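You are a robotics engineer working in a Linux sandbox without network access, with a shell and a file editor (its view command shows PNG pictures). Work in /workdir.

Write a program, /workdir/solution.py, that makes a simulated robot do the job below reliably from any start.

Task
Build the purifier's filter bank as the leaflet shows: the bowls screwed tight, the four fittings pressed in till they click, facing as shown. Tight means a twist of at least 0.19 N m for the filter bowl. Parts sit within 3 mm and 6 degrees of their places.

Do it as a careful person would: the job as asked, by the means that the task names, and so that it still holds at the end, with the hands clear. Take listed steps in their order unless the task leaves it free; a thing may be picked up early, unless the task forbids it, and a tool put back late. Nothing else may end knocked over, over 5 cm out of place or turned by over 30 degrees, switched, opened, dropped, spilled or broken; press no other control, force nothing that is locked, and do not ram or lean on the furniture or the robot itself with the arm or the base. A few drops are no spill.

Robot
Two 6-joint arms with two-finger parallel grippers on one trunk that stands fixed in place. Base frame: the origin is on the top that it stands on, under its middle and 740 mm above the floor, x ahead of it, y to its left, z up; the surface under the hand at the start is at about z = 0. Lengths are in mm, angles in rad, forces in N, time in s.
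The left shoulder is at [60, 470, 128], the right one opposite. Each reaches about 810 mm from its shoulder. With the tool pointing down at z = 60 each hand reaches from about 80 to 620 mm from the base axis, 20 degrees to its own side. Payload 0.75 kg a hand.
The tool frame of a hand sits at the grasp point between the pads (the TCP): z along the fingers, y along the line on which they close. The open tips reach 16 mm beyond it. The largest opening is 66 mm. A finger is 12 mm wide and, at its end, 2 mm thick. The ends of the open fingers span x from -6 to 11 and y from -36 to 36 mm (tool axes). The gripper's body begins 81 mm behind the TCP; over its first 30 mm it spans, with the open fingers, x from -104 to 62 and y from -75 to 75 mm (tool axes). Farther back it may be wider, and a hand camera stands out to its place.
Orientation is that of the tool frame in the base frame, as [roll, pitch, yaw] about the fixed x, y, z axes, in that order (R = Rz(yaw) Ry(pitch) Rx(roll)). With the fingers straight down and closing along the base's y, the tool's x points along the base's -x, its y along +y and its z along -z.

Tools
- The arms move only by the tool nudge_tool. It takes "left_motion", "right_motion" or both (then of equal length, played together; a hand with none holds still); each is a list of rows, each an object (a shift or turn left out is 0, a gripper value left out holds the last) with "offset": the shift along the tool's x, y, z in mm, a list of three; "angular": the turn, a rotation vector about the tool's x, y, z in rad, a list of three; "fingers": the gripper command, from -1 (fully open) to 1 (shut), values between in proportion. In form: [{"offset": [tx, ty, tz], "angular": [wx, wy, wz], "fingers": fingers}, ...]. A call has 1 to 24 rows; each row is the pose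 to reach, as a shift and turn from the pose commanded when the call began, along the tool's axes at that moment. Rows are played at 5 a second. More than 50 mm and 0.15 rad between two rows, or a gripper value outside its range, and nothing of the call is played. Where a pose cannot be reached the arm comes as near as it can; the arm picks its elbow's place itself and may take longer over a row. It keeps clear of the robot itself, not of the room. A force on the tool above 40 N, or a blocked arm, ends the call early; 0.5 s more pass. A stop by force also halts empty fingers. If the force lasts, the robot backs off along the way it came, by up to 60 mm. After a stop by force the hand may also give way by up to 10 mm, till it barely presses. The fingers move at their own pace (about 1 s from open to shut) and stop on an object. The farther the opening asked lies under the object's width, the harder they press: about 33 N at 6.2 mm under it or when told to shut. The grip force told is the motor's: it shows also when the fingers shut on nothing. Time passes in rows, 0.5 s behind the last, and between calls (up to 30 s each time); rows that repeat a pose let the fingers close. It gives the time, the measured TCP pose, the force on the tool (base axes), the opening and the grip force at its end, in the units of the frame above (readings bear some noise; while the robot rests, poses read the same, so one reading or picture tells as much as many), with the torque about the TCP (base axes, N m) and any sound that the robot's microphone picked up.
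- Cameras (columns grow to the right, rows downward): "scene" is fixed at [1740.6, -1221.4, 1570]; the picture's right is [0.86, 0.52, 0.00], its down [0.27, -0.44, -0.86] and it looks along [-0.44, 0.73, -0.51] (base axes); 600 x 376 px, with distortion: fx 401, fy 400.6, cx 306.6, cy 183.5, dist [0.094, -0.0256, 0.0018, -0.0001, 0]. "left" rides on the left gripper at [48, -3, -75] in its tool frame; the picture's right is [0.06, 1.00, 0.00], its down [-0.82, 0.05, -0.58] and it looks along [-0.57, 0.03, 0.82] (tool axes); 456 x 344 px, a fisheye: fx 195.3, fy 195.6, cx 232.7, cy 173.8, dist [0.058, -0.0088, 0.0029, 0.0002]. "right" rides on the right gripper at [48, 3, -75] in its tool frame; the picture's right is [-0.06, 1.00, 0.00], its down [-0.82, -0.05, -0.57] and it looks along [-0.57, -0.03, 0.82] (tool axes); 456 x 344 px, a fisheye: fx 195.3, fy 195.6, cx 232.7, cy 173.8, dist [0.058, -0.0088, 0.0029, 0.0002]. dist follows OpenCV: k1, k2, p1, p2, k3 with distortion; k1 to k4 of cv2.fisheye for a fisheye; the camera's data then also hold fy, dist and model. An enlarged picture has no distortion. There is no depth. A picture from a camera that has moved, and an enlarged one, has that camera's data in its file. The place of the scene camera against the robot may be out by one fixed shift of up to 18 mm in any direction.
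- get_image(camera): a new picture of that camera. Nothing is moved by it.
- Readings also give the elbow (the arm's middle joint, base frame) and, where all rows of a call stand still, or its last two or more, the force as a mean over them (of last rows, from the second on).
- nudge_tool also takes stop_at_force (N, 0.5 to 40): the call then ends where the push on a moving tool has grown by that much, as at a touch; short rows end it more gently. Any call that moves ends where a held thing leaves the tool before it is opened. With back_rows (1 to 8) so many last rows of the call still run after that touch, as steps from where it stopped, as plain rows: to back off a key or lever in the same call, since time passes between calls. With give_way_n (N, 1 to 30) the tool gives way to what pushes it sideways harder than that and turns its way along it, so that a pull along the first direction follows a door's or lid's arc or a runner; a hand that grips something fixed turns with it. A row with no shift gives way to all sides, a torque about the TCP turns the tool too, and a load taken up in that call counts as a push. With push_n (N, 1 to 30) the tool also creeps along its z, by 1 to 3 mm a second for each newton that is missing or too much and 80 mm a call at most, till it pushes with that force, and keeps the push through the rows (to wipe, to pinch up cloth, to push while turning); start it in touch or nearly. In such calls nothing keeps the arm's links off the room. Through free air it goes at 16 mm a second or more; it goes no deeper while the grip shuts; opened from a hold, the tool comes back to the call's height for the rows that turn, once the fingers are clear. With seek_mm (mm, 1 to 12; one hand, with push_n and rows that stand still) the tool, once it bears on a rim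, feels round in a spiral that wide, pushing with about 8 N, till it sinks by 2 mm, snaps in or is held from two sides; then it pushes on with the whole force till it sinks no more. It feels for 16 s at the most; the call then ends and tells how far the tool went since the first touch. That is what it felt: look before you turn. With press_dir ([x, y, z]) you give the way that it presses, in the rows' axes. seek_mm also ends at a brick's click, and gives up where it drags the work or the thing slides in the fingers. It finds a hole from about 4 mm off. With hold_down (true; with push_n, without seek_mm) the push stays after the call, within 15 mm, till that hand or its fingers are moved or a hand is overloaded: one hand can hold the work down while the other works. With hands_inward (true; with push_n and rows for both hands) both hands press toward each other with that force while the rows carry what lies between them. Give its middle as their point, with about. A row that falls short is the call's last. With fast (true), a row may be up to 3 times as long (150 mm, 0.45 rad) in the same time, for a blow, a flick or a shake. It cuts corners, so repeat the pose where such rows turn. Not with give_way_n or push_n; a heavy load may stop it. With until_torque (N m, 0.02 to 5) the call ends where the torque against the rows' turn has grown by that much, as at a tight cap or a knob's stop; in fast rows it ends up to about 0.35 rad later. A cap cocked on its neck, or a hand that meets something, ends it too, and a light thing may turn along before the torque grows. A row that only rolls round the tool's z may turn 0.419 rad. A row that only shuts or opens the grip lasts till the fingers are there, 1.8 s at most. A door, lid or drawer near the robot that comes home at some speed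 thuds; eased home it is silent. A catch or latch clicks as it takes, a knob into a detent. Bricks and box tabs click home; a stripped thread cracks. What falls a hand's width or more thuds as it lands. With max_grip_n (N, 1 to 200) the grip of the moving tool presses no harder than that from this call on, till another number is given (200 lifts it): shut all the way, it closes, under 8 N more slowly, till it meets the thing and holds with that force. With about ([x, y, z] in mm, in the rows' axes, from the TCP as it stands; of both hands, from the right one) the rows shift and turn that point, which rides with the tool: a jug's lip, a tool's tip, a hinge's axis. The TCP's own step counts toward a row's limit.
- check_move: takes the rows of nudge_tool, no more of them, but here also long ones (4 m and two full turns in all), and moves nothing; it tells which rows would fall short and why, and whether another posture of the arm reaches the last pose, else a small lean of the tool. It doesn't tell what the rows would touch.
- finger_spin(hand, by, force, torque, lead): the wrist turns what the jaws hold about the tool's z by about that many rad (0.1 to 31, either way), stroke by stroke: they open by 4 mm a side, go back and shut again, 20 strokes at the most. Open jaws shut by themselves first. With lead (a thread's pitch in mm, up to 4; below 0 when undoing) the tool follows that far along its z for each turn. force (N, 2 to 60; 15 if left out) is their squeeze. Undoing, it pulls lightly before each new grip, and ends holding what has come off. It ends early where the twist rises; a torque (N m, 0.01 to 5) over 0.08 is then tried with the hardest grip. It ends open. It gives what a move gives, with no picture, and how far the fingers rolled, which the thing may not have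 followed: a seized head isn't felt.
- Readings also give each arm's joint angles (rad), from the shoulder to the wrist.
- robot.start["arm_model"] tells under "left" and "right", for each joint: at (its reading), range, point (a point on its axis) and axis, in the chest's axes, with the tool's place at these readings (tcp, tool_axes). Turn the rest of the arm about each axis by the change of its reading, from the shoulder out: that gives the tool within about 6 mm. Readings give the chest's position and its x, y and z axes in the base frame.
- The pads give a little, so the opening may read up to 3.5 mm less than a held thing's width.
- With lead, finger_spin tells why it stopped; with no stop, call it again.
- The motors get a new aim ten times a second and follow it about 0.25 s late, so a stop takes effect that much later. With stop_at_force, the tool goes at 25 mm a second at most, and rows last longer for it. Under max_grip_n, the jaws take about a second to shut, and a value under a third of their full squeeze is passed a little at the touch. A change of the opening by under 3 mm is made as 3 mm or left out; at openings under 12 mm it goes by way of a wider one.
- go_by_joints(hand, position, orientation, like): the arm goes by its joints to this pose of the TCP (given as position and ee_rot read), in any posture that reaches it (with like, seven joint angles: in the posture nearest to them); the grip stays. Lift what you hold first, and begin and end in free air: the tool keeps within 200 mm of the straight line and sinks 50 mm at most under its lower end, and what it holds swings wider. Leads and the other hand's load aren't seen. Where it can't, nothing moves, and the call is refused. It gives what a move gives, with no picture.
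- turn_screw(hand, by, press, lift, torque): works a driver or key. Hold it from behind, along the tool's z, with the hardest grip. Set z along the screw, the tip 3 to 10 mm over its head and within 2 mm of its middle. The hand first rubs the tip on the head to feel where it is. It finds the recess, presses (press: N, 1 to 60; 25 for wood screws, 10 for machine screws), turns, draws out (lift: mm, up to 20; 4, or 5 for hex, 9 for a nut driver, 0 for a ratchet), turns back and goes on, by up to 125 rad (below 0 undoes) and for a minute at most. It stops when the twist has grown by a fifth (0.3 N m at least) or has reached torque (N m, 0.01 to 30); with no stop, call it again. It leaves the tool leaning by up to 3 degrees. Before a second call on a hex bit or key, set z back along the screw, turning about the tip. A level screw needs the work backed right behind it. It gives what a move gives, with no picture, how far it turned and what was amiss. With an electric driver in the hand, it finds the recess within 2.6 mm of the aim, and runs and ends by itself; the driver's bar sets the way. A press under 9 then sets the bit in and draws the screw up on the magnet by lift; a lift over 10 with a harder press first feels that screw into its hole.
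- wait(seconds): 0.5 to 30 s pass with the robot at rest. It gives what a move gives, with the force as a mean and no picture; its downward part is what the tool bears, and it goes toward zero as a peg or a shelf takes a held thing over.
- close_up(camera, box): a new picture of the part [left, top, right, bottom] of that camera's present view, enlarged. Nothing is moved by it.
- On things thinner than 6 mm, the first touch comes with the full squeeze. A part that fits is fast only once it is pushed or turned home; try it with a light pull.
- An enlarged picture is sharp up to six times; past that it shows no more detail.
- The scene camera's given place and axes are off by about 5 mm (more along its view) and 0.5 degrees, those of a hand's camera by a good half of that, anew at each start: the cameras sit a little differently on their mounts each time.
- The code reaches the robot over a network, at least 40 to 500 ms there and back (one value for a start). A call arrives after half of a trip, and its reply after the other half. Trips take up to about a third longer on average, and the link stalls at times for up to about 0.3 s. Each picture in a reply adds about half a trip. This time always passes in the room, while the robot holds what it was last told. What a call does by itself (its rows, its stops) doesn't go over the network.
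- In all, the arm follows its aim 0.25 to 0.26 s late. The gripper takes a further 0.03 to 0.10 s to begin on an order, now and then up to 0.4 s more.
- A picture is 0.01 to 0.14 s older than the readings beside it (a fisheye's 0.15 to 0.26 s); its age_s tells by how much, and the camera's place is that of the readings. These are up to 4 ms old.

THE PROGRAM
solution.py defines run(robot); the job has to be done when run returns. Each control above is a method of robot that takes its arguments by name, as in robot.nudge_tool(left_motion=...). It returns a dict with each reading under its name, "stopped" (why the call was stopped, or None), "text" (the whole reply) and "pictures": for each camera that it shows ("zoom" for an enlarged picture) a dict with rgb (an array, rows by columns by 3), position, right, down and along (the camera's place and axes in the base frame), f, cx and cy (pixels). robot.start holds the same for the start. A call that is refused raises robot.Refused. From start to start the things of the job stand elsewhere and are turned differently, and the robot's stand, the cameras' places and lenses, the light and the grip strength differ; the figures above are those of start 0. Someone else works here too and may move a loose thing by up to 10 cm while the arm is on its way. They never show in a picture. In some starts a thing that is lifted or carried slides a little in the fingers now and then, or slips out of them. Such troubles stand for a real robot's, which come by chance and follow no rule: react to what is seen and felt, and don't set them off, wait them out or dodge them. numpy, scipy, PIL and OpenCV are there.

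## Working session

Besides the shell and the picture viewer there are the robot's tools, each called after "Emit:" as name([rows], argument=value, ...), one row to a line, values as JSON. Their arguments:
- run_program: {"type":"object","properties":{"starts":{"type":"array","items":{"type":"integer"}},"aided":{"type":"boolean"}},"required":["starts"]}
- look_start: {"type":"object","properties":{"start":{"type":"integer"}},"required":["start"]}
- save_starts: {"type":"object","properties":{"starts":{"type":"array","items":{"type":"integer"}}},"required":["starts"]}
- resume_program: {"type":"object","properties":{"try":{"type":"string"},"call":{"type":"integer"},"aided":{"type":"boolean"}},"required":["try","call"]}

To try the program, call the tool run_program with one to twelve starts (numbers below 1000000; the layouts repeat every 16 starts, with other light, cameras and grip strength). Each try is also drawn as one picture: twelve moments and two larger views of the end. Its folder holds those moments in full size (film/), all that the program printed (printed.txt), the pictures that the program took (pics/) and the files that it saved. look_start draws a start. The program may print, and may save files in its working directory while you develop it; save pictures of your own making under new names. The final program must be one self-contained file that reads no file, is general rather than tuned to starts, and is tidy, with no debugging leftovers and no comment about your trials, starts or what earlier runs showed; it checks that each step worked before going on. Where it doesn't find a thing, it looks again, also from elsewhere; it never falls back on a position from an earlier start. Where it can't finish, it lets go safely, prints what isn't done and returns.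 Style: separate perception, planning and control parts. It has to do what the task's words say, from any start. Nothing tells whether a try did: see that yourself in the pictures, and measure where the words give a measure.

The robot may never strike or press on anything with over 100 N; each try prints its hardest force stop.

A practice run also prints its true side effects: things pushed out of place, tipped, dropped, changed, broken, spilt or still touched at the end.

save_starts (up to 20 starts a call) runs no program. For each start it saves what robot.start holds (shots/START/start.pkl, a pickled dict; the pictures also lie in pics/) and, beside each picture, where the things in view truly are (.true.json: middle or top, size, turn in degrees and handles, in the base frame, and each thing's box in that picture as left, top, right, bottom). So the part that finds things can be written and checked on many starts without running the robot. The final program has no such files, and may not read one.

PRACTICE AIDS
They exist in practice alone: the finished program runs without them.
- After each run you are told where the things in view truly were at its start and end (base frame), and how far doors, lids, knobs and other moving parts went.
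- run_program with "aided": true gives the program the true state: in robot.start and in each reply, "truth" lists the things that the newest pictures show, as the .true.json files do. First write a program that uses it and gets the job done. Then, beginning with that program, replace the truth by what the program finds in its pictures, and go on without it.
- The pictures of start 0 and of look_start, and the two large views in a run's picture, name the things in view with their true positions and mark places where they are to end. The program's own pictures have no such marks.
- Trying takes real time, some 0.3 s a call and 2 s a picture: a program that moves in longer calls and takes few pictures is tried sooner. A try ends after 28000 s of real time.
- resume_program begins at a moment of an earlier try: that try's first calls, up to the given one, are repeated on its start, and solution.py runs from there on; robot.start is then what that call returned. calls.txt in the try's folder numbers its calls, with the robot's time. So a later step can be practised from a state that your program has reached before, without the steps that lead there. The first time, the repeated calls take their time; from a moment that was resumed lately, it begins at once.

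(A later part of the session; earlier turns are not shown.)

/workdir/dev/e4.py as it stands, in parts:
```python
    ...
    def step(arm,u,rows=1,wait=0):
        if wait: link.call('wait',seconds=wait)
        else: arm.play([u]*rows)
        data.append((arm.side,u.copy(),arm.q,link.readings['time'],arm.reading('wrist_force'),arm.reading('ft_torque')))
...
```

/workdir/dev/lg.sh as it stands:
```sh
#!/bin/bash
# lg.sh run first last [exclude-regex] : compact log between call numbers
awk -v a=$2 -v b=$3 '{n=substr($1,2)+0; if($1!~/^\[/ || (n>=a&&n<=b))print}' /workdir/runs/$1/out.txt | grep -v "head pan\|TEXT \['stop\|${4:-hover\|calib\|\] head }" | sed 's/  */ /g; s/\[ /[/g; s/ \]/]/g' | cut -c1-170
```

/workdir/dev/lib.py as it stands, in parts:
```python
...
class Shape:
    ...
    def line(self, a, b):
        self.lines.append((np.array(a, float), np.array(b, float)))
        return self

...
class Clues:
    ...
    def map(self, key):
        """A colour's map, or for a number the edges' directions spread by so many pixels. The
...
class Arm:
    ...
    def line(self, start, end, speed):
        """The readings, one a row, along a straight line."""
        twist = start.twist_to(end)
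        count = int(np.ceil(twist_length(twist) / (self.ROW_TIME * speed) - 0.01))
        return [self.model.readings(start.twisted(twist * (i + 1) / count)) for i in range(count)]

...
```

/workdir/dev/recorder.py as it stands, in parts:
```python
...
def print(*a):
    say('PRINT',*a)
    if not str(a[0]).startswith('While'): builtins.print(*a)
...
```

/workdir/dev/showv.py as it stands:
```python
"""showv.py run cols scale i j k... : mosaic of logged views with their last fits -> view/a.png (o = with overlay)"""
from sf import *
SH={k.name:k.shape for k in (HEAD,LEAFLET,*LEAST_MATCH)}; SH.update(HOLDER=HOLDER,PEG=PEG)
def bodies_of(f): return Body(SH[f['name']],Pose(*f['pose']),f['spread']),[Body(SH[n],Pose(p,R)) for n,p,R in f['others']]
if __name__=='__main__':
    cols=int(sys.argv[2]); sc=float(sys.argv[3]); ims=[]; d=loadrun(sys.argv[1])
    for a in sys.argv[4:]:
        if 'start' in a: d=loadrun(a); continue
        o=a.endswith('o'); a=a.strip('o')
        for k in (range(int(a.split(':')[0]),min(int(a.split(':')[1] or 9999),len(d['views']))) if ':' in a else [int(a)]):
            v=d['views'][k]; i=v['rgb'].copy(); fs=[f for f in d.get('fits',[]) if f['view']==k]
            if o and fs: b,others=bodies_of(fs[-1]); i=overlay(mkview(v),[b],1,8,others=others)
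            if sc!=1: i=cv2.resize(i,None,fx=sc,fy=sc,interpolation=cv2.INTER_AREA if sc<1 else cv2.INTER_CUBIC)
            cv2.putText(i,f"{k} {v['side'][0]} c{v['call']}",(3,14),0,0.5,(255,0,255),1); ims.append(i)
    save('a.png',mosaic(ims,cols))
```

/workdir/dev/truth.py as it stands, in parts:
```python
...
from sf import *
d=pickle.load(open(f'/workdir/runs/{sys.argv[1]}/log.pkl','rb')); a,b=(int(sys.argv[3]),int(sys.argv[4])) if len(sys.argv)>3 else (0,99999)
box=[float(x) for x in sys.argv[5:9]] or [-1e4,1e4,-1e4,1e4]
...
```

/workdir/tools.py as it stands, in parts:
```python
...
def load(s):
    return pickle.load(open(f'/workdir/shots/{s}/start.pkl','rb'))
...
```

```bash
cd /workdir; cat > dev/seals.py <<'E'
import sys,re,glob
run=sys.argv[1]
num=lambda s:[float(x) for x in re.findall(r'-?\d+\.?\d*',s)]
for d in sorted(glob.glob(f'/workdir/runs/{run}_start*'),key=lambda d:int(d.split('start')[-1])):
    if len(sys.argv)>2 and d.split('start')[-1] not in sys.argv[2:]: continue
    on=False; line=''; step=''
    for l in open(d+'/out.txt'):
        c=l.split()[0][1:]; t=l.split('] ',1)[-1]
        if 'STEP' in t: step=t
        if 'seal' not in step: continue
        if t.startswith('PUSH'): line=f"{d.split('start')[-1]} y{step.split()[-2][:-2]} c{c} {t.split()[2][0]} {t.split('hd/lean')[1].strip()}"; on=True
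        elif on and 'gripped' in t: n=num(t); line+=f' g{n[0]} ({n[1]:.0f},{n[2]:.0f},{n[3]:.0f})'
        elif on and t.startswith('  push'): n=num(t); line+=f' {n[0]:.0f}:{n[3]:.0f}/{n[9]:.0f}'
        elif on and t.startswith('seated'): n=num(t); print(line[:200],'=>',n[5],f's{n[2]}'); on=False
E
python3 dev/seals.py 024; python3 dev/showv.py 024_start18 4 0.7 91 93 95 97
```

```text
16 y-82 c263 r [41, 10] g26.8 (-0,0,-1) 0:115/14 7:103/15 9:89/15 10:73/15 10:58/15 10:45/16 11:29/15 10:27/27 12:27/26 18:28/30 => 28.1 s0.91
16 y-82 c290 r [40, 10] 0:29/12 4:28/15 10:26/23 11:26/25 17:26/29 => 25.1 s0.98
16 y0 c337 r [61, 16] g26.5 (-1,-0,-1) 0:116/13 6:108/16 10:95/17 11:81/16 11:66/15 11:51/16 11:35/17 11:27/20 12:27/20 18:27/32 => 27.6 s0.92
16 y0 c363 r [60, 16] 0:28/12 2:28/14 8:26/18 10:26/18 16:26/24 => 24.6 s0.94
16 y82 c408 l [-49, 16] g27.2 (-0,-1,-0) 0:116/16 6:102/12 7:88/12 7:74/14 8:61/15 9:50/17 11:44/24 16:41/32 21:29/1 23:29/3 29:29/1 => 28.1 s0.39
16 y82 c436 l [-49, 16] g29.9 (1,-0,0) 0:38/16 6:32/19 10:31/21 13:30/19 19:29/29 => 24.7 s0.94
18 y-82 c226 r [50, 10] g26.8 (1,-0,3) 0:119/18 7:111/17 11:100/22 13:85/17 13:69/18 13:56/19 14:42/18 14:28/22 14:27/26 20:27/38 => 25.1 s0.98
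18 y0 c284 l [-60, 16] g26.9 (-1,-1,1) 0:116/14 6:110/18 10:106/23 15:104/32 22:102/38 28:102/2 34:102/2 => 103.2 s0.39
19 y-82 c280 r [50, 10] g26.9 (-0,0,0) 0:117/20 8:101/12 8:86/12 8:74/16 10:60/15 10:45/16 10:30/15 10:26/23 11:26/26 17:26/33 => 26.3 s0.95
19 y-82 c306 r [50, 10] 0:26/9 2:26/10 8:25/20 9:24/20 15:24/27 => 25.1 s0.98
19 y0 c354 r [50, 10] g30.7 (1,0,0) 0:113/15 6:108/14 11:92/14 11:77/14 11:62/14 11:48/13 11:33/14 12:27/20 12:27/15 18:26/23 => 26.1 s0.92
19 y82 c407 l [-50, 16] g27.2 (0,-0,-0) 0:116/15 7:109/18 11:96/17 12:81/15 12:66/17 12:52/16 12:37/16 12:26/25 13:26/21 19:26/34 => 27.0 s0.85
19 y82 c430 l [-50, 16] 0:26/6 2:26/9 8:26/17 => 26.4 s0.86
19 y82 c444 l [-50, 16] 0:26/6 2:26/12 8:26/15 => 26.3 s0.87
21 y-82 c248 r [40, 10] g30.7 (1,1,1) 0:114/16 6:110/23 13:110/36 21:108/0 29:90/-0 27:83/34 32:78/36 34:66/32 34:54/31 34:40/30 34:27/36 34:27/1 => 21.1 s0.22
21 y-82 c375 r [41, 10] g26.5 (-0,0,-0) 0:114/8 6:99/9 6:93/22 12:90/26 18:80/23 22:67/24 23:52/24 22:36/24 22:33/36 27:32/0 33:32/0 => 34.5 s0.86
21 y-82 c403 r [40, 10] g30.1 (-1,-0,-0) 0:34/20 6:34/24 12:34/32 18:32/40 22:32/37 28:32/40 34:32/5 => 31.6 s0.3
22 y-82 c264 r [50, 10] g26.6 (2,-1,2) 0:118/17 8:107/15 9:98/21 13:83/18 13:68/20 13:59/20 16:54/26 22:37/22 21:27/31 22:27/32 28:26/39 => 29.0 s0.6
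22 y-82 c293 r [50, 10] 0:28/10 3:28/13 9:26/16 11:25/19 17:25/20 => 24.7 s0.98
22 y0 c340 l [-60, 16] g30.0 (1,1,-1) 0:108/10 3:96/10 5:84/10 6:69/11 6:53/11 6:40/11 7:27/18 8:27/17 14:26/25 => 26.7 s0.92
22 y0 c363 l [-60, 16] 0:27/6 2:26/7 8:25/20 => 25.0 s0.92
22 y82 c408 l [-50, 10] g30.2 (0,0,-2) 0:108/17 6:99/17 9:83/15 8:68/16 8:54/16 9:39/16 9:26/24 10:26/22 16:26/34 => 29.4 s0.93
22 y82 c432 l [-50, 10] 0:29/15 3:28/16 9:26/17 11:25/20 17:25/31 => 25.0 s0.92
23 y-82 c268 r [50, 10] g27.6 (-0,-2,0) 0:114/16 6:105/15 10:96/17 13:80/17 13:64/17 12:50/17 12:36/18 13:26/24 14:26/29 20:26/36 => 26.4 s0.93
23 y-82 c294 r [50, 10] 0:26/8 2:26/11 8:25/14 => 25.5 s0.94
23 y0 c339 l [-60, 16] g30.6 (-0,0,0) 0:108/12 3:100/13 6:88/12 7:75/11 8:60/10 8:44/12 8:29/12 8:27/19 9:27/20 15:27/29 => 27.0 s0.91
23 y0 c363 l [-60, 16] 0:28/5 2:25/10 3:25/14 9:25/16 => 24.9 s0.9
25 y-82 c267 r [50, 10] g26.6 (-1,-2,0) 0:111/9 5:100/11 7:86/11 7:71/12 7:56/11 7:42/10 8:27/16 8:27/20 14:27/21 => 27.3 s0.93
25 y-82 c301 r [50, 10] 0:27/6 2:25/10 3:25/14 9:25/17 => 24.9 s0.95
25 y0 c349 l [-60, 16] g26.9 (-1,1,1) 0:119/16 6:104/10 7:88/10 6:74/10 6:60/11 7:46/11 7:31/12 7:27/20 8:27/19 14:27/25 => 25.6 s0.94
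25 y82 c407 l [-50, 10] g27.2 (-0,0,-0) 0:116/16 7:107/19 11:99/21 15:96/34 22:92/1 28:91/2 34:82/0 34:61/32 31:42/-0 28:27/34 28:27/28 34:27/38 => 21.9 s0.23
25 y82 c437 l [-50, 10] g30.8 (-0,-0,0) 0:73/17 8:71/29 16:62/23 20:42/20 17:26/31 16:26/29 22:26/34 => 27.9 s0.91
25 y82 c458 l [-50, 10] 0:27/12 3:27/14 9:25/16 10:25/22 16:25/27 => 24.7 s0.89
27 y-82 c223 r [50, 10] g26.4 (0,-1,-0) 0:111/9 5:97/9 5:83/9 5:68/9 6:53/9 6:39/9 6:25/17 6:25/18 12:25/24 => 26.0 s0.96
27 y0 c272 l [-60, 16] g26.4 (1,0,2) 0:116/11 6:108/12 9:98/15 11:80/14 10:69/14 12:55/15 12:45/17 15:28/19 13:28/22 19:28/31 25:28/2 => 26.2 s0.86
27 y82 c329 l [-50, 10] g26.4 (0,1,0) 0:117/20 8:107/16 12:94/16 12:79/17 12:64/17 12:49/16 12:34/16 12:28/27 14:28/29 20:28/36 => 27.1 s0.84
27 y82 c355 l [-50, 10] 0:28/7 3:27/14 9:26/17 => 25.7 s0.89
29 y-82 c248 r [50, 16] g30.8 (0,-1,1) 0:116/17 6:108/16 10:94/17 10:79/16 10:65/16 11:50/17 11:34/16 10:27/23 11:27/22 17:27/24 => 25.3 s0.94
29 y0 c303 l [-60, 16] g30.4 (-1,-0,-3) 0:109/14 5:101/14 8:87/14 9:75/15 10:60/16 10:46/15 10:32/15 11:27/17 12:26/18 12:26/22 18:26/29 => 29.1 s0.91
29 y0 c327 l [-60, 16] 0:29/6 3:27/13 5:27/10 11:25/20 12:24/23 18:24/30 => 25.2 s0.94
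29 y82 c373 l [-50, 10] g26.8 (0,-0,-0) 0:117/18 8:96/8 5:81/8 5:65/9 4:52/8 5:36/10 5:26/16 6:26/13 12:26/26 => 26.7 s0.92
29 y82 c397 l [-49, 10] 0:26/6 2:26/10 8:24/18 => 25.6 s0.94
30 y-82 c222 r [51, 10] g27.0 (0,-0,-1) 0:116/14 8:103/14 9:89/16 9:74/16 10:61/17 11:50/20 13:38/22 15:27/27 16:27/28 22:26/32 => 27.9 s0.96
30 y-82 c248 r [51, 10] 0:28/12 3:27/17 9:26/20 10:26/19 16:25/26 => 24.9 s0.98
30 y0 c294 r [51, 10] g27.5 (0,-0,-1) 0:115/11 6:104/13 8:90/14 8:75/13 8:61/13 9:47/13 9:32/14 10:27/18 10:27/22 16:27/32 => 27.7 s0.94
30 y0 c320 r [61, 16] 0:28/8 2:28/10 8:25/18 10:25/20 16:25/26 => 25.3 s0.97
30 y82 c365 l [-49, 10] g31.1 (1,-0,1) 0:116/16 6:113/22 12:93/14 9:77/13 9:68/18 12:53/15 12:39/16 12:29/20 14:28/26 16:28/26 22:28/33 => 26.5 s0.62
30 y82 c392 l [-49, 10] 0:27/9 2:26/11 8:26/20 => 24.9 s0.9
31 y-82 c245 r [50, 10] g27.8 (1,-1,0) 0:114/8 6:99/8 6:85/10 6:71/9 7:56/10 7:43/10 8:29/10 8:26/18 9:26/17 15:26/17 => 26.3 s0.97
31 y0 c299 l [-60, 16] g26.9 (-0,0,-0) 0:115/16 6:110/22 11:108/31 17:107/33 23:105/2 30:100/0 34:66/27 28:46/34 26:45/-0 32:45/1 34:45/2 => 43.4 s0.22
```

View /workdir/view/a.png

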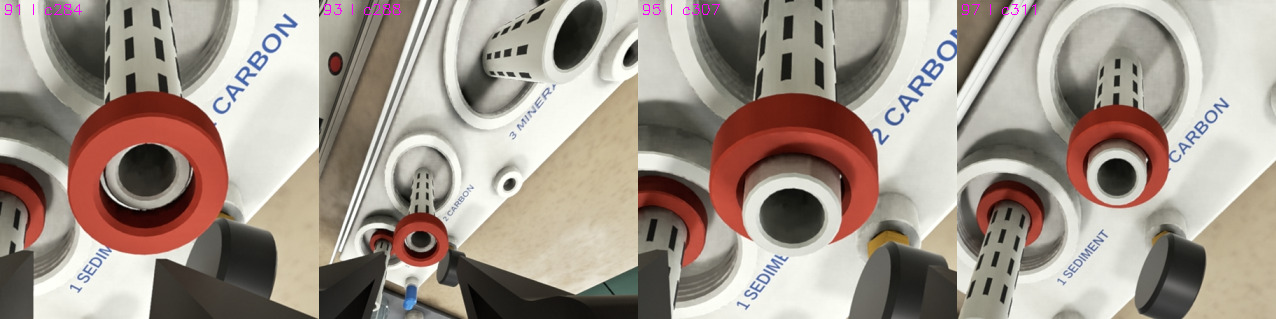

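```bash
cd /workdir; dev/lg.sh 024_start23 385 419 'calib\|\] head ' | head -30; cat > dev/tv.py <<'E'
"""tv.py run name a b [x y r]: truth of things of a name in the views between calls a and b"""
import sys,pickle,numpy as np
d=pickle.load(open(f'/workdir/runs/{sys.argv[1]}/log.pkl','rb')); a,b=map(int,sys.argv[3:5]); last=None
for i,v in enumerate(d['views']):
    if a<=v['call']<=b:
        o=[(t['name'][:11],[int(c) for c in t['centre']],'t',t['tilt'],'y',int(t['yaw'])) for t in v['truth'] or [] if any(n in t['name'] for n in sys.argv[2].split(',')) and (len(sys.argv)<6 or np.hypot(t['centre'][0]-float(sys.argv[5]),t['centre'][1]-float(sys.argv[6]))<float(sys.argv[7]))]
        s=' '.join(' '.join(map(str,x)) for x in o).replace(', ',' ')
        if s and s!=last: print(i,v['call'],s); last=s
E
python3 dev/tv.py 024_start23 seal,tube 385 419 400 100 60; echo; python3 dev/tv.py 024_start18 seal,tube,head 280 312 400 24 30;  echo; python3 dev/tv.py 024_start21 seal,tube 240 440 410 -110 50
```

```text
[387 602s] at grasp [0.8 0.2 0.8]
[388 603s] gripped 4.4 32.8 [2.6 -0.6 4.4]
[390 605s] load rubber seal 118 168 0.89 [-0.2 1. -0.5 0.4 -1.2 0.2] match 0.59
[390 605s] load rubber seal 118 168 0.87 [-0.2 1. -0.5 0.4 -1.3 0.2] match 0.59
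[392 610s] load rubber seal 119 168 0.9 [-0.2 1. -0.3 0.5 -1. 0.2] match 0.56
[392 610s] load rubber seal 119 168 0.9 [-0.2 1. -0.4 0.5 -1.1 0.2] match 0.56
[395 612s] load rubber seal 121 168 0.9 [-0.2 1. -0.3 0.5 -1. 0.2] match 0.56
[395 612s] load rubber seal 121 168 0.9 [-0.2 1. -0.3 0.6 -1. 0.2] match 0.56
[397 615s] hover 7 [0.9 -0.2 10.1]
[398 616s] hover 4 [0.5 -0.3 2.7]
[399 617s] push 0.0 [0.7 -0.6 117.8] lag 2.3 aside [0. 0.] F [1.5, -0.9, 8.9] 
[400 619s] push 1.3 [0.2 -0.1 117.] lag 1.5 aside [-0.4 0.3] F [1.4, -2.6, 9.4] 
[401 620s] push 7.3 [-0.5 -0.6 114.4] lag -0.6 aside [-0.5 0.3] F [1.3, -3.8, 12.3] 
[402 622s] push 6.9 [-0.6 -0.8 113.5] lag 1.1 aside [-0.2 0.7] F [-1.0, -0.5, 13.4] 
[403 624s] push 12.0 [-0.9 -0.7 109.7] lag -1.8 aside [0.1 1.1] F [1.1, -3.0, 22.7] 
[404 625s] push 11.0 [-0.2 -0.9 109.6] lag 1.9 aside [0.5 1.4] F [-1.3, -0.6, 21.1] 
[405 627s] push 12.0 [0.3 -1. 109.6] lag 2.0 aside [0.6 1.9] F [-0.8, -1.4, 25.6] 
[410 631s] seated rubber seal 124 153 0.19 [0.8 -0.2 111.9] [0.2 -0.] yaw -50.0 match 0.04
[413 634s] seated rubber seal 126 106 0.19 [0. -0. 111.4] [-0.1 -0.1] yaw -50.0 match 0.0
[416 637s] seated rubber seal 128 75 0.16 [-0.2 -0.1 65.4] [0. 0.1] yaw -50.0 match 0.0
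[419 641s] seated rubber seal 130 95 0.15 [0. -0.1 111.3] [-0.1 -0.2] yaw -50.0 match 0.0
[419 641s] PRINT While fitting the rubber seal: the rubber seal is not where it should be.
118 390 core tube [392 89 73] t 0 y 53
119 392 core tube [392 89 73] t 0 y 53 rubber seal [393 89 137] t 1 y 58
121 395 core tube [392 89 73] t 0 y 53 rubber seal [393 88 137] t 1 y 58
123 409 core tube [384 99 124] t 6 y 54 rubber seal [384 103 169] t 13 y 57
124 410 core tube [384 99 124] t 6 y 54 rubber seal [384 103 170] t 13 y 57
125 412 core tube [403 136 163] t 7 y 56 rubber seal [408 136 208] t 15 y 57
126 413 core tube [403 136 163] t 7 y 56 rubber seal [408 136 209] t 15 y 57
127 415 core tube [372 132 164] t 7 y 96 rubber seal [376 135 210] t 15 y 97
128 416 core tube [372 132 165] t 7 y 96 rubber seal [376 135 210] t 15 y 97
129 418 core tube [426 122 166] t 6 y 28 rubber seal [430 120 211] t 15 y 29

90 283 filter head [407 24 24] t 0 y 90 core tube [389 24 73] t 0 y 55 rubber seal [390 23 122] t 2 y 44
94 306 filter head [407 24 24] t 0 y 90 core tube [389 24 73] t 0 y 45 rubber seal [390 24 108] t 13 y 44

85 247 core tube [405 -112 73] t 0 y -13 rubber seal [404 -111 121] t 8 y 17
86 248 core tube [405 -112 73] t 1 y -13 rubber seal [404 -110 121] t 8 y 17
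87 251 core tube [406 -113 73] t 0 y -13 rubber seal [405 -112 121] t 7 y 17
89 276 core tube [405 -112 73] t 0 y -11 rubber seal [405 -112 91] t 10 y 19
126 359 core tube [405 -112 73] t 0 y -11 rubber seal [405 -112 91] t 10 y 19 rubber seal [407 -108 138] t 1 y -34
128 362 core tube [405 -112 73] t 0 y -11 rubber seal [405 -112 91] t 10 y 19 rubber seal [404 -111 135] t 1 y -34
130 374 core tube [406 -112 73] t 0 y -11 rubber seal [405 -112 91] t 10 y 19 rubber seal [405 -112 123] t 2 y -34
134 402 core tube [405 -113 73] t 0 y -4 rubber seal [404 -113 30] t 0 y 25 rubber seal [405 -113 39] t 0 y -34
138 424 rubber seal [413 -100 46] t 80 y -11 rubber seal [417 -92 47] t 80 y -23
```

```bash
cd /workdir; ls; ls src dev; wc -l src/*; cat dev/opt.py
```

```text
__pycache__
build.py
dev
mos.py
pics
runs
shots
solution.py
src
src_ctx7
src_ctx8
start0
tools.py
view
dev:
__pycache__
ba.py
base.py
c1.py
c2.py
dry.py
e1.py
e2.py
e3.py
e4.py
e5.py
e6.py
e7.py
e8.py
ed.py
fake.py
lg.sh
lib.py
o1.txt
o2.txt
opt.py
recorder.py
seals.py
setup.py
sf.py
showv.py
sm.sh
t1.py
t10.py
t11.py
t12.py
t13.py
t14.py
t15.py
t16.py
t17.py
t18.py
t19.py
t2.py
t20.py
t21.py
t22.py
t23.py
t24.py
t25.py
t26.py
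t27.py
t28.py
t29.py
t3.py
t30.py
t31.py
t32.py
t33.py
t34.py
t35.py
t36.py
t37.py
t4.py
t40.py
t5.py
t6.py
t7.py
t8.py
t9.py
tr.sh
truth.py
tv.py
vis0.py
why.py
world0.pkl
world1.pkl
world11.pkl
world13.pkl
world14.pkl
world15.pkl
world2.pkl
world3.pkl
world5.pkl
world6.pkl
world7.pkl
world9.pkl
x_bowl.py
x_end.py
x_seal.py

src:
00_head.py
10_geometry.py
20_shapes.py
22_hand.py
24_things.py
30_vision.py
35_search.py
40_calibration.py
45_tracking.py
50_control.py
60_planning.py
70_scout.py
80_skills.py
90_job.py
    19 src/00_head.py
   149 src/10_geometry.py
   155 src/20_shapes.py
    91 src/22_hand.py
   242 src/24_things.py
   210 src/30_vision.py
   189 src/35_search.py
    76 src/40_calibration.py
   124 src/45_tracking.py
   227 src/50_control.py
   349 src/60_planning.py
   185 src/70_scout.py
   343 src/80_skills.py
   146 src/90_job.py
  2505 total
OPT.update(MAX_TIME=2300)
```

```bash
cd /workdir; cat src/80_skills.py
```

```text
# ======================================================================================
# Skills: handling
# ======================================================================================

NEAR = 30.0          # how far a hand stands back for its last look before a grasp


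class Descent:
    """Takes a part down the upright over a seat. Heights and offsets are those of the part's foot."""

    STEP = 15.0
    FIRM = 6.0    # how much more force than made a part slide shows that it goes no farther

    def __init__(self, scout, arm, load, seat, pose):
        self.scout, self.arm, self.load, self.seat, self.kind = scout, arm, load, seat, load.part.kind
        self.place = upright((*seat, 0), (scout.world.head.inverse() @ pose).yaw)
        self.frame = scout.world.head @ self.place

    def look(self):
        if self.arm.load:
            self.scout.check_load(self.arm)
        self.frame = self.scout.see_head(self.arm, self.seat) @ self.place

    def tool(self, z, aside=(0, 0, 0)):
        return self.frame @ Pose(np.add(Z * z, aside)) @ self.load.hold.inverse()

    @property
    def point(self):
        return self.arm.tool.at(self.load.hold.p)

    @property
    def foot(self):
        return self.frame.local(self.point)

    def line_up(self, entry):
        """Brings the foot close over the place at which it enters."""
        self.arm.move(self.tool(entry + HOVER - 3), speed=60, rest=2)
        self.look()
        for z in (7, 4, 3, 3):
            self.arm.move(self.tool(entry + z), speed=40)
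            note('  hover', z, self.foot - Z * entry)  #dev
            if z < 7 and np.linalg.norm(self.foot[:2]) < 0.7:
                return

    def thread(self, entry):
        """Lowers the part till its foot has passed a height. Where it is held up, it feels round."""
        for attempt in range(5):
            self.line_up(entry)
            self.arm.move(self.tool(entry - 7), speed=25, free=False)
            for radius in (1.2, 2.2, 3.2, None):
                note('  TRY', self.kind.name, attempt, radius, self.foot - Z * entry, 'F', self.arm.reading('wrist_force'))  #dev
                if self.foot[2] < entry - 2.8:
                    return
                if radius:
                    ring = [*circle(np.zeros(3), Z, radius, 8), np.zeros(3)]
                    self.arm.press([self.tool(entry - 4, aside) for aside in ring], self.point, 2.0)
            self.arm.move(self.tool(entry + HOVER, self.foot * [1, 1, 0]), speed=50, free=False)
        raise Trouble(f"the {self.kind.name} does not go onto its seat")

    def lower(self, z):
        self.arm.move(self.tool(z), speed=50, free=False)
        note('  low', z, self.foot, 'F', self.arm.reading('wrist_force'))  #dev

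    def push(self, goal, most):
        """Takes the foot down to a height, pressing the harder the more it lags, till it clicks or
        stands up to a firm press. Tells whether it got there."""
        arm, force, enough, aside = self.arm, 0.0, self.FIRM, np.zeros(3)
        arm.link.sounds = ""
        while self.foot[2] > goal - 8:
            start = self.foot[2]
            end = max(start - self.STEP, min(goal, start) - 2)
            with suppress(Stopped):
                arm.press([self.tool(z, aside) for z in np.linspace(start, end, 4)[1:]], self.point, force)
            foot = self.foot
            note('  push', round(force, 1), foot, 'lag', round(foot[2] - end, 1), 'aside', aside[:2], 'F', arm.reading('wrist_force'), arm.link.sounds)  #dev
            if self.kind.clicks and arm.link.sounds:
                return True
            stuck, there = start - foot[2] < 1.2, foot[2] < goal + 2 and not self.kind.clicks
            if stuck and force > (min(enough, most) if there else most) - 1:
                return there
            enough = enough if stuck else force + self.FIRM
            more = arm.hardness(self.point) * (foot[2] - end)
            force = np.clip(force + max(more, self.FIRM if stuck else -self.FIRM), 0, most)
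            aside = np.clip(aside - 0.5 * foot * [1, 1, 0], -4, 4)
        return False


class Screwing:
    """Screws a bowl down stroke by stroke. The hand presses on it all the while, which keeps the
    loose head from turning along till the bowl is well tight. Twists are in N m."""

    PRESS = 9.0
    FREE_RUN = 800 * DEG   # how far a bowl surely turns before it meets its seat
    RISING, TIGHT = 0.17, 0.38
    PAD_MOMENT = 0.33      # the most that the pads bear across the bowl, which a leaning wrist feels too

    def __init__(self, scout, part, arm, grasp, first, last):
        self.scout, self.part, self.arm, self.grasp, self.first, self.last = scout, part, arm, grasp, first, last
        self.head, self.yaw = scout.world.head, first
        self.doubt = self.PAD_MOMENT * np.tan(lean_of(grasp.tool))

    @property
    def height(self):
        return max(THREAD_START - PITCH * self.part.turned / (2 * np.pi), BOWL.home)

    def tool(self, yaw, sink=0.0):
        return self.head @ upright((*self.part.seat, self.height - sink), yaw) @ self.grasp.tool

    def swing(self, yaw, sink=0.0):
        """The poses by which the hand goes round to a yaw."""
        yaws, self.yaw = np.linspace(self.yaw, yaw, int(abs(yaw - self.yaw) / 0.13) + 2)[1:], yaw
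        return [self.tool(step, sink) for step in yaws]

    def take_hold(self):
        arm = self.arm
        arm.follow([arm.model.readings(tool) for tool in self.swing(self.first)], rest=2)
        self.head = self.scout.see_head(arm, self.part.seat)
        arm.settle(self.tool(self.first), self.tool(self.first).p, 1.0)
        arm.grip(0)
        if not arm.grips(self.grasp.width):
            raise Trouble("the filter bowl is not between the fingers")

    def stroke(self):
        """Turns on for one stroke, by small steps near the seat. Tells whether the bowl is tight,
        as shown by the twist or by the head, which begins to turn along."""
        arm, part, head_yaws = self.arm, self.part, []
        log = []  #dev
        while self.yaw > self.last + 0.01:
            free = 0.0 if arm.twist > self.RISING + self.doubt else self.FREE_RUN - part.turned
            step = min(np.clip(free, 5 * DEG, 37 * DEG), self.yaw - self.last)
            part.turned += step
            arm.press(self.swing(self.yaw - step, 1.0), arm.tool.p, self.PRESS)
            log.append(round(arm.twist, 2))  #dev
            if not arm.grips(self.grasp.width):
                raise Trouble("the filter bowl has slipped from the fingers")
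            twist = arm.twist
            head_yaws = head_yaws + [self.scout.see_head(arm, part.seat).yaw] if twist > self.RISING else []
            if twist > self.TIGHT + self.doubt or head_yaws and wrap(head_yaws[0] - head_yaws[-1]) > 2.5 * DEG:
                note('  tight', round(part.turned / DEG), log, np.array(head_yaws) / DEG)  #dev
                return True
        note('  turned', round(part.turned / DEG), log, arm.opening, 'head', self.scout.world.head.p[:2], round(self.scout.world.head.yaw / DEG, 1))  #dev
        return False

    def run(self):
        """Tells whether the bowl got tight."""
        arm, part, tight = self.arm, self.part, False
        self.scout.go(arm, backed(self.tool(self.first)), FULL_OPENING)
        self.head = self.scout.see_head(arm, part.seat)
        arm.move(self.tool(self.first), speed=70)
        while not tight and part.turned < 2 * self.FREE_RUN:
            self.take_hold()
            tight = self.stroke()
            part.pose = upright((*part.seat, self.height))
            arm.relax()
            arm.grip(FULL_OPENING)
        arm.move(backed(arm.tool), speed=80, rest=2, free=False)
        return tight


class Fitter:
    """Picks parts up, puts them in place, tightens bowls and slides the head."""

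    def __init__(self, scout):
        self.scout, self.world, self.planner = scout, scout.world, scout.planner

    def carry(self, move):
        """Takes a part to its target. One that is on its target's seat already is only set right there."""
        arm, source = move.arm, self.planner.stand_of(move.part)
        self.take(move, source)
        if source.seat and source.seat == move.target.seat and move.pose.p[2] < move.part.kind.entries[-1] - 2:
            stand, pose = self.planner.landing(arm, [move.target]) or (move.target, move.target.poses[0])
            descent = Descent(self.scout, arm, arm.load, stand.seat, pose)
            descent.look()
            self.leave_on_seat(descent, stand)
        else:
            arm.move(arm.tool.shifted(Z * source.rise), speed=60, rest=2, free=False)
            self.scout.check_load(arm)
            self.deliver(arm, move.target)

    def take(self, move, stand):
        arm, part, grasp = move.arm, move.part, move.grasp
        self.world.set(part, move.pose, part.seat)

        def tool():
            return self.world.pose_of(part) @ grasp.tool

        self.scout.go(arm, backed(tool()), opened(grasp.width, stand))
        for distance in (NEAR, 3):
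            if not self.scout.see_part(arm, part):
                self.scout.confirm(arm, part)
                raise Trouble(f"the {part.kind.name} was hard to see")
            arm.move(backed(tool(), distance), speed=70, rest=2)
        arm.settle(tool(), tool().p, 1.2)
        note('  at grasp', tool().twist_to(arm.tool)[:3])  #dev
        arm.grip(0)
        note('  gripped', arm.opening, arm.reading('finger_force'), tool().twist_to(arm.tool)[:3])  #dev
        if not arm.grips(grasp.width):
            arm.grip(opened(grasp.width, stand))
            raise Trouble(f"the {part.kind.name} is not between the fingers")
        hold = arm.tool.inverse() @ self.world.pose_of(part)
        middle = hold.at(grasp.tool.p)
        squared = turn_vector(turn_between(hold.R @ grasp.tool.R[:, 1], Y))
        arm.load = Load(part, hold.turned_about(middle, squared).shifted(-middle * Y), grasp.width)
        self.world.lose(part, arm.tool.p)

    def deliver(self, arm, target):
        """Puts an arm's load on a target, or on a station if it is held so that it cannot get there."""
        part = arm.load.part
        landing = self.planner.landing(arm, [target]) or self.planner.landing(arm, self.planner.stations(part))
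        if not landing:
            self.lay_down(arm)
            raise Trouble(f"the {part.kind.name} was held askew")
        stand, pose = landing
        self.scout.go(arm, pose.shifted(Z * stand.rise) @ arm.load.hold.inverse())
        if stand.seat:
            descent = Descent(self.scout, arm, arm.load, stand.seat, pose)
            descent.look()
            if part.kind is SEAL:
                descent.line_up(TUBE_TOP)
            for entry in part.kind.entries if part.kind is not SEAL else ():
                descent.thread(entry)
            self.leave_on_seat(descent, stand)
        else:
            self.scout.check_load(arm)
            arm.move(*[pose.shifted(Z * z) @ arm.load.hold.inverse() for z in (20, 6)], speed=50)
            arm.move(pose.shifted(-2 * Z) @ arm.load.hold.inverse(), speed=25, free=False)
            self.let_go(arm, stand, pose)
            self.scout.confirm(arm, part)

    def leave_on_seat(self, descent, stand):
        """Takes a part down as far as it goes in the hand, lets go, and checks where it is."""
        arm, kind, part, home = descent.arm, descent.kind, descent.load.part, False
        if kind is SEAL:
            descent.push(PERCH, 12.0)
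        elif kind is BOWL or kind.clicks and not stand.final:
            descent.lower(LOOSE - 1)
        elif kind.clicks:
            descent.lower(descent.foot[2])
            home = part.clicked = part.clicked or descent.push(kind.home, kind.push)
        else:
            home = descent.push(kind.home, kind.push) and arm.grips(descent.load.width) and stand.final
        self.let_go(arm, stand, self.world.head @ descent.place.shifted(Z * (kind.home if home else descent.foot[2])))
        if home:
            self.scout.examine(arm, part)
            part.accept(2.5)
        else:
            self.scout.confirm(arm, part)

    def push_down(self, move):
        """Takes a seal down its tube, by its rim or with the fingertips on it."""
        arm, part, kind, width = move.arm, move.part, move.part.kind, move.grasp.width
        descent, z = Descent(self.scout, arm, Load(part, move.grasp.tool.inverse(), width), part.seat, move.pose), part.pose.p[2]
        by_rim = move.grasp in SEAL_SLIDES
        self.scout.go(arm, descent.tool(TUBE_TOP + HOVER + 4), width + 8 * by_rim)
        descent.look()
        descent.line_up(z + 3 * by_rim)
        if by_rim:
            arm.move(descent.tool(z), speed=30)
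            arm.settle(descent.tool(z), descent.frame.at(Z * z), 0.9)
            arm.grip(0)
            note('  gripped', arm.opening, descent.foot - Z * z)  #dev
        descent.push(kind.home + 2 * by_rim, kind.push)
        part.pose = descent.place.shifted(Z * max(descent.foot[2], kind.home))
        arm.relax()
        arm.grip(width + 3)
        arm.move(*clear_of(kind, arm.tool), speed=80, rest=2, free=False)
        self.scout.confirm(arm, part)
        part.accept(1.3)

    def let_go(self, arm, stand, pose):
        load = arm.load
        arm.relax()
        arm.grip(opened(load.width, stand))
        arm.load = None
        self.world.set(load.part, pose, stand.seat)
        arm.move(*clear_of(load.part.kind, arm.tool), speed=80, rest=2, free=False)

    def lay_down(self, arm):
        """Lowers a load just as it is held onto free table in front of the head, and lets go."""
        load = arm.load
        pose = arm.tool @ load.hold
        skin = pose.at(load.part.kind.shape.skin)
        step = self.world.head.at((125, arm.sign * 70, 0)) - [*skin.mean(0)[:2], skin[:, 2].min()]
        tool = within_reach(arm, arm.tool.shifted(step))
        points, _ = hand_points(round(arm.opening))
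        tool = tool.shifted(Z * max(0.0, 2 - tool.at(points)[:, 2].min()))
        self.scout.go(arm, tool.shifted(Z * 45))
        arm.move(tool, speed=40, free=False)
        self.let_go(arm, Stand([]), tool @ load.hold)
        self.world.lose(load.part, tool.p)

    def tighten(self, part):
        stroke = self.planner.stroke(part)
        if not stroke:
            raise Cramped("neither hand can turn the filter bowl")
        note('stroke', stroke[0].side, round(lean_of(stroke[1].tool) / DEG), round((stroke[2] - stroke[3]) / DEG))  #dev
        if not Screwing(self.scout, part, *stroke).run():
            part.turned = 0.0
            self.scout.confirm(stroke[0], part)
            raise Trouble("the filter bowl turns without getting tight")
        self.scout.examine(stroke[0], part)
        part.accept(5.0 if part.turned > Screwing.FREE_RUN else 2.5)

    # -- shifting the head ---------------------------------------------------------------

    def slide_head(self, goal):
        """Slides the head to a pose, with the fingers of both hands astride it."""
        forks = dict(zip(self.scout.arms, self.planner.forks(goal) or ()))
        if not forks:
            raise Hopeless("the hands have no room to slide the filter head")
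        note('forks', [(fork.width, fork.tool.p.round(), round(lean_of(fork.tool) / DEG)) for fork in forks.values()])  #dev
        for arm, fork in forks.items():
            self.scout.transfer(arm, backed(self.world.head @ fork.tool), fork.width)
        for arm, fork in forks.items():
            tool = self.scout.see_head(arm, (0, arm.sign * 80)) @ fork.tool
            arm.move(backed(tool, 30), speed=70)
            arm.settle(backed(tool, 30), tool.p, 1.5)
            arm.move(tool, speed=50)
        ends = {arm: goal @ fork.tool for arm, fork in forks.items()}
        slack = {arm: goal.R[:, 0] * np.clip((end.p - arm.tool.p) @ goal.R[:, 0], -6, 6) for arm, end in ends.items()}
        move_together({arm: end.shifted(slack[arm]) for arm, end in ends.items()}, 40)
        self.world.head = goal
        move_together(ends, 40)
        move_together({arm: backed(end) for arm, end in ends.items()}, 70)
        self.scout.see_head(self.scout.arms[0], (0, 80))

    # -- getting out of trouble ----------------------------------------------------------

    def back_out(self, arm):
        """Takes a hand clear of what it is at, noting a load that has slipped out."""
        load = arm.load
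        if load and not arm.grips(load.width):
            self.world.lose(load.part, arm.tool.p)
            arm.load = load = None
        if load:
            foot = self.world.head.local(arm.tool.at(load.hold.p))
            clear = max(load.part.kind.entries) + HOVER if np.all(np.abs(foot[:2]) < (70, 150)) else 40
            if foot[2] < clear:
                arm.move(arm.tool.shifted(Z * (clear - foot[2])), speed=50, free=False)
        elif self.planner.room().hand_clearance(arm.tool, arm.opening) < 10 or arm.tool.p[2] < 60:
            if arm.reading("finger_force") > 5:
                arm.grip(arm.opening + 12)
            arm.move(backed(arm.tool), speed=60, free=False)
```

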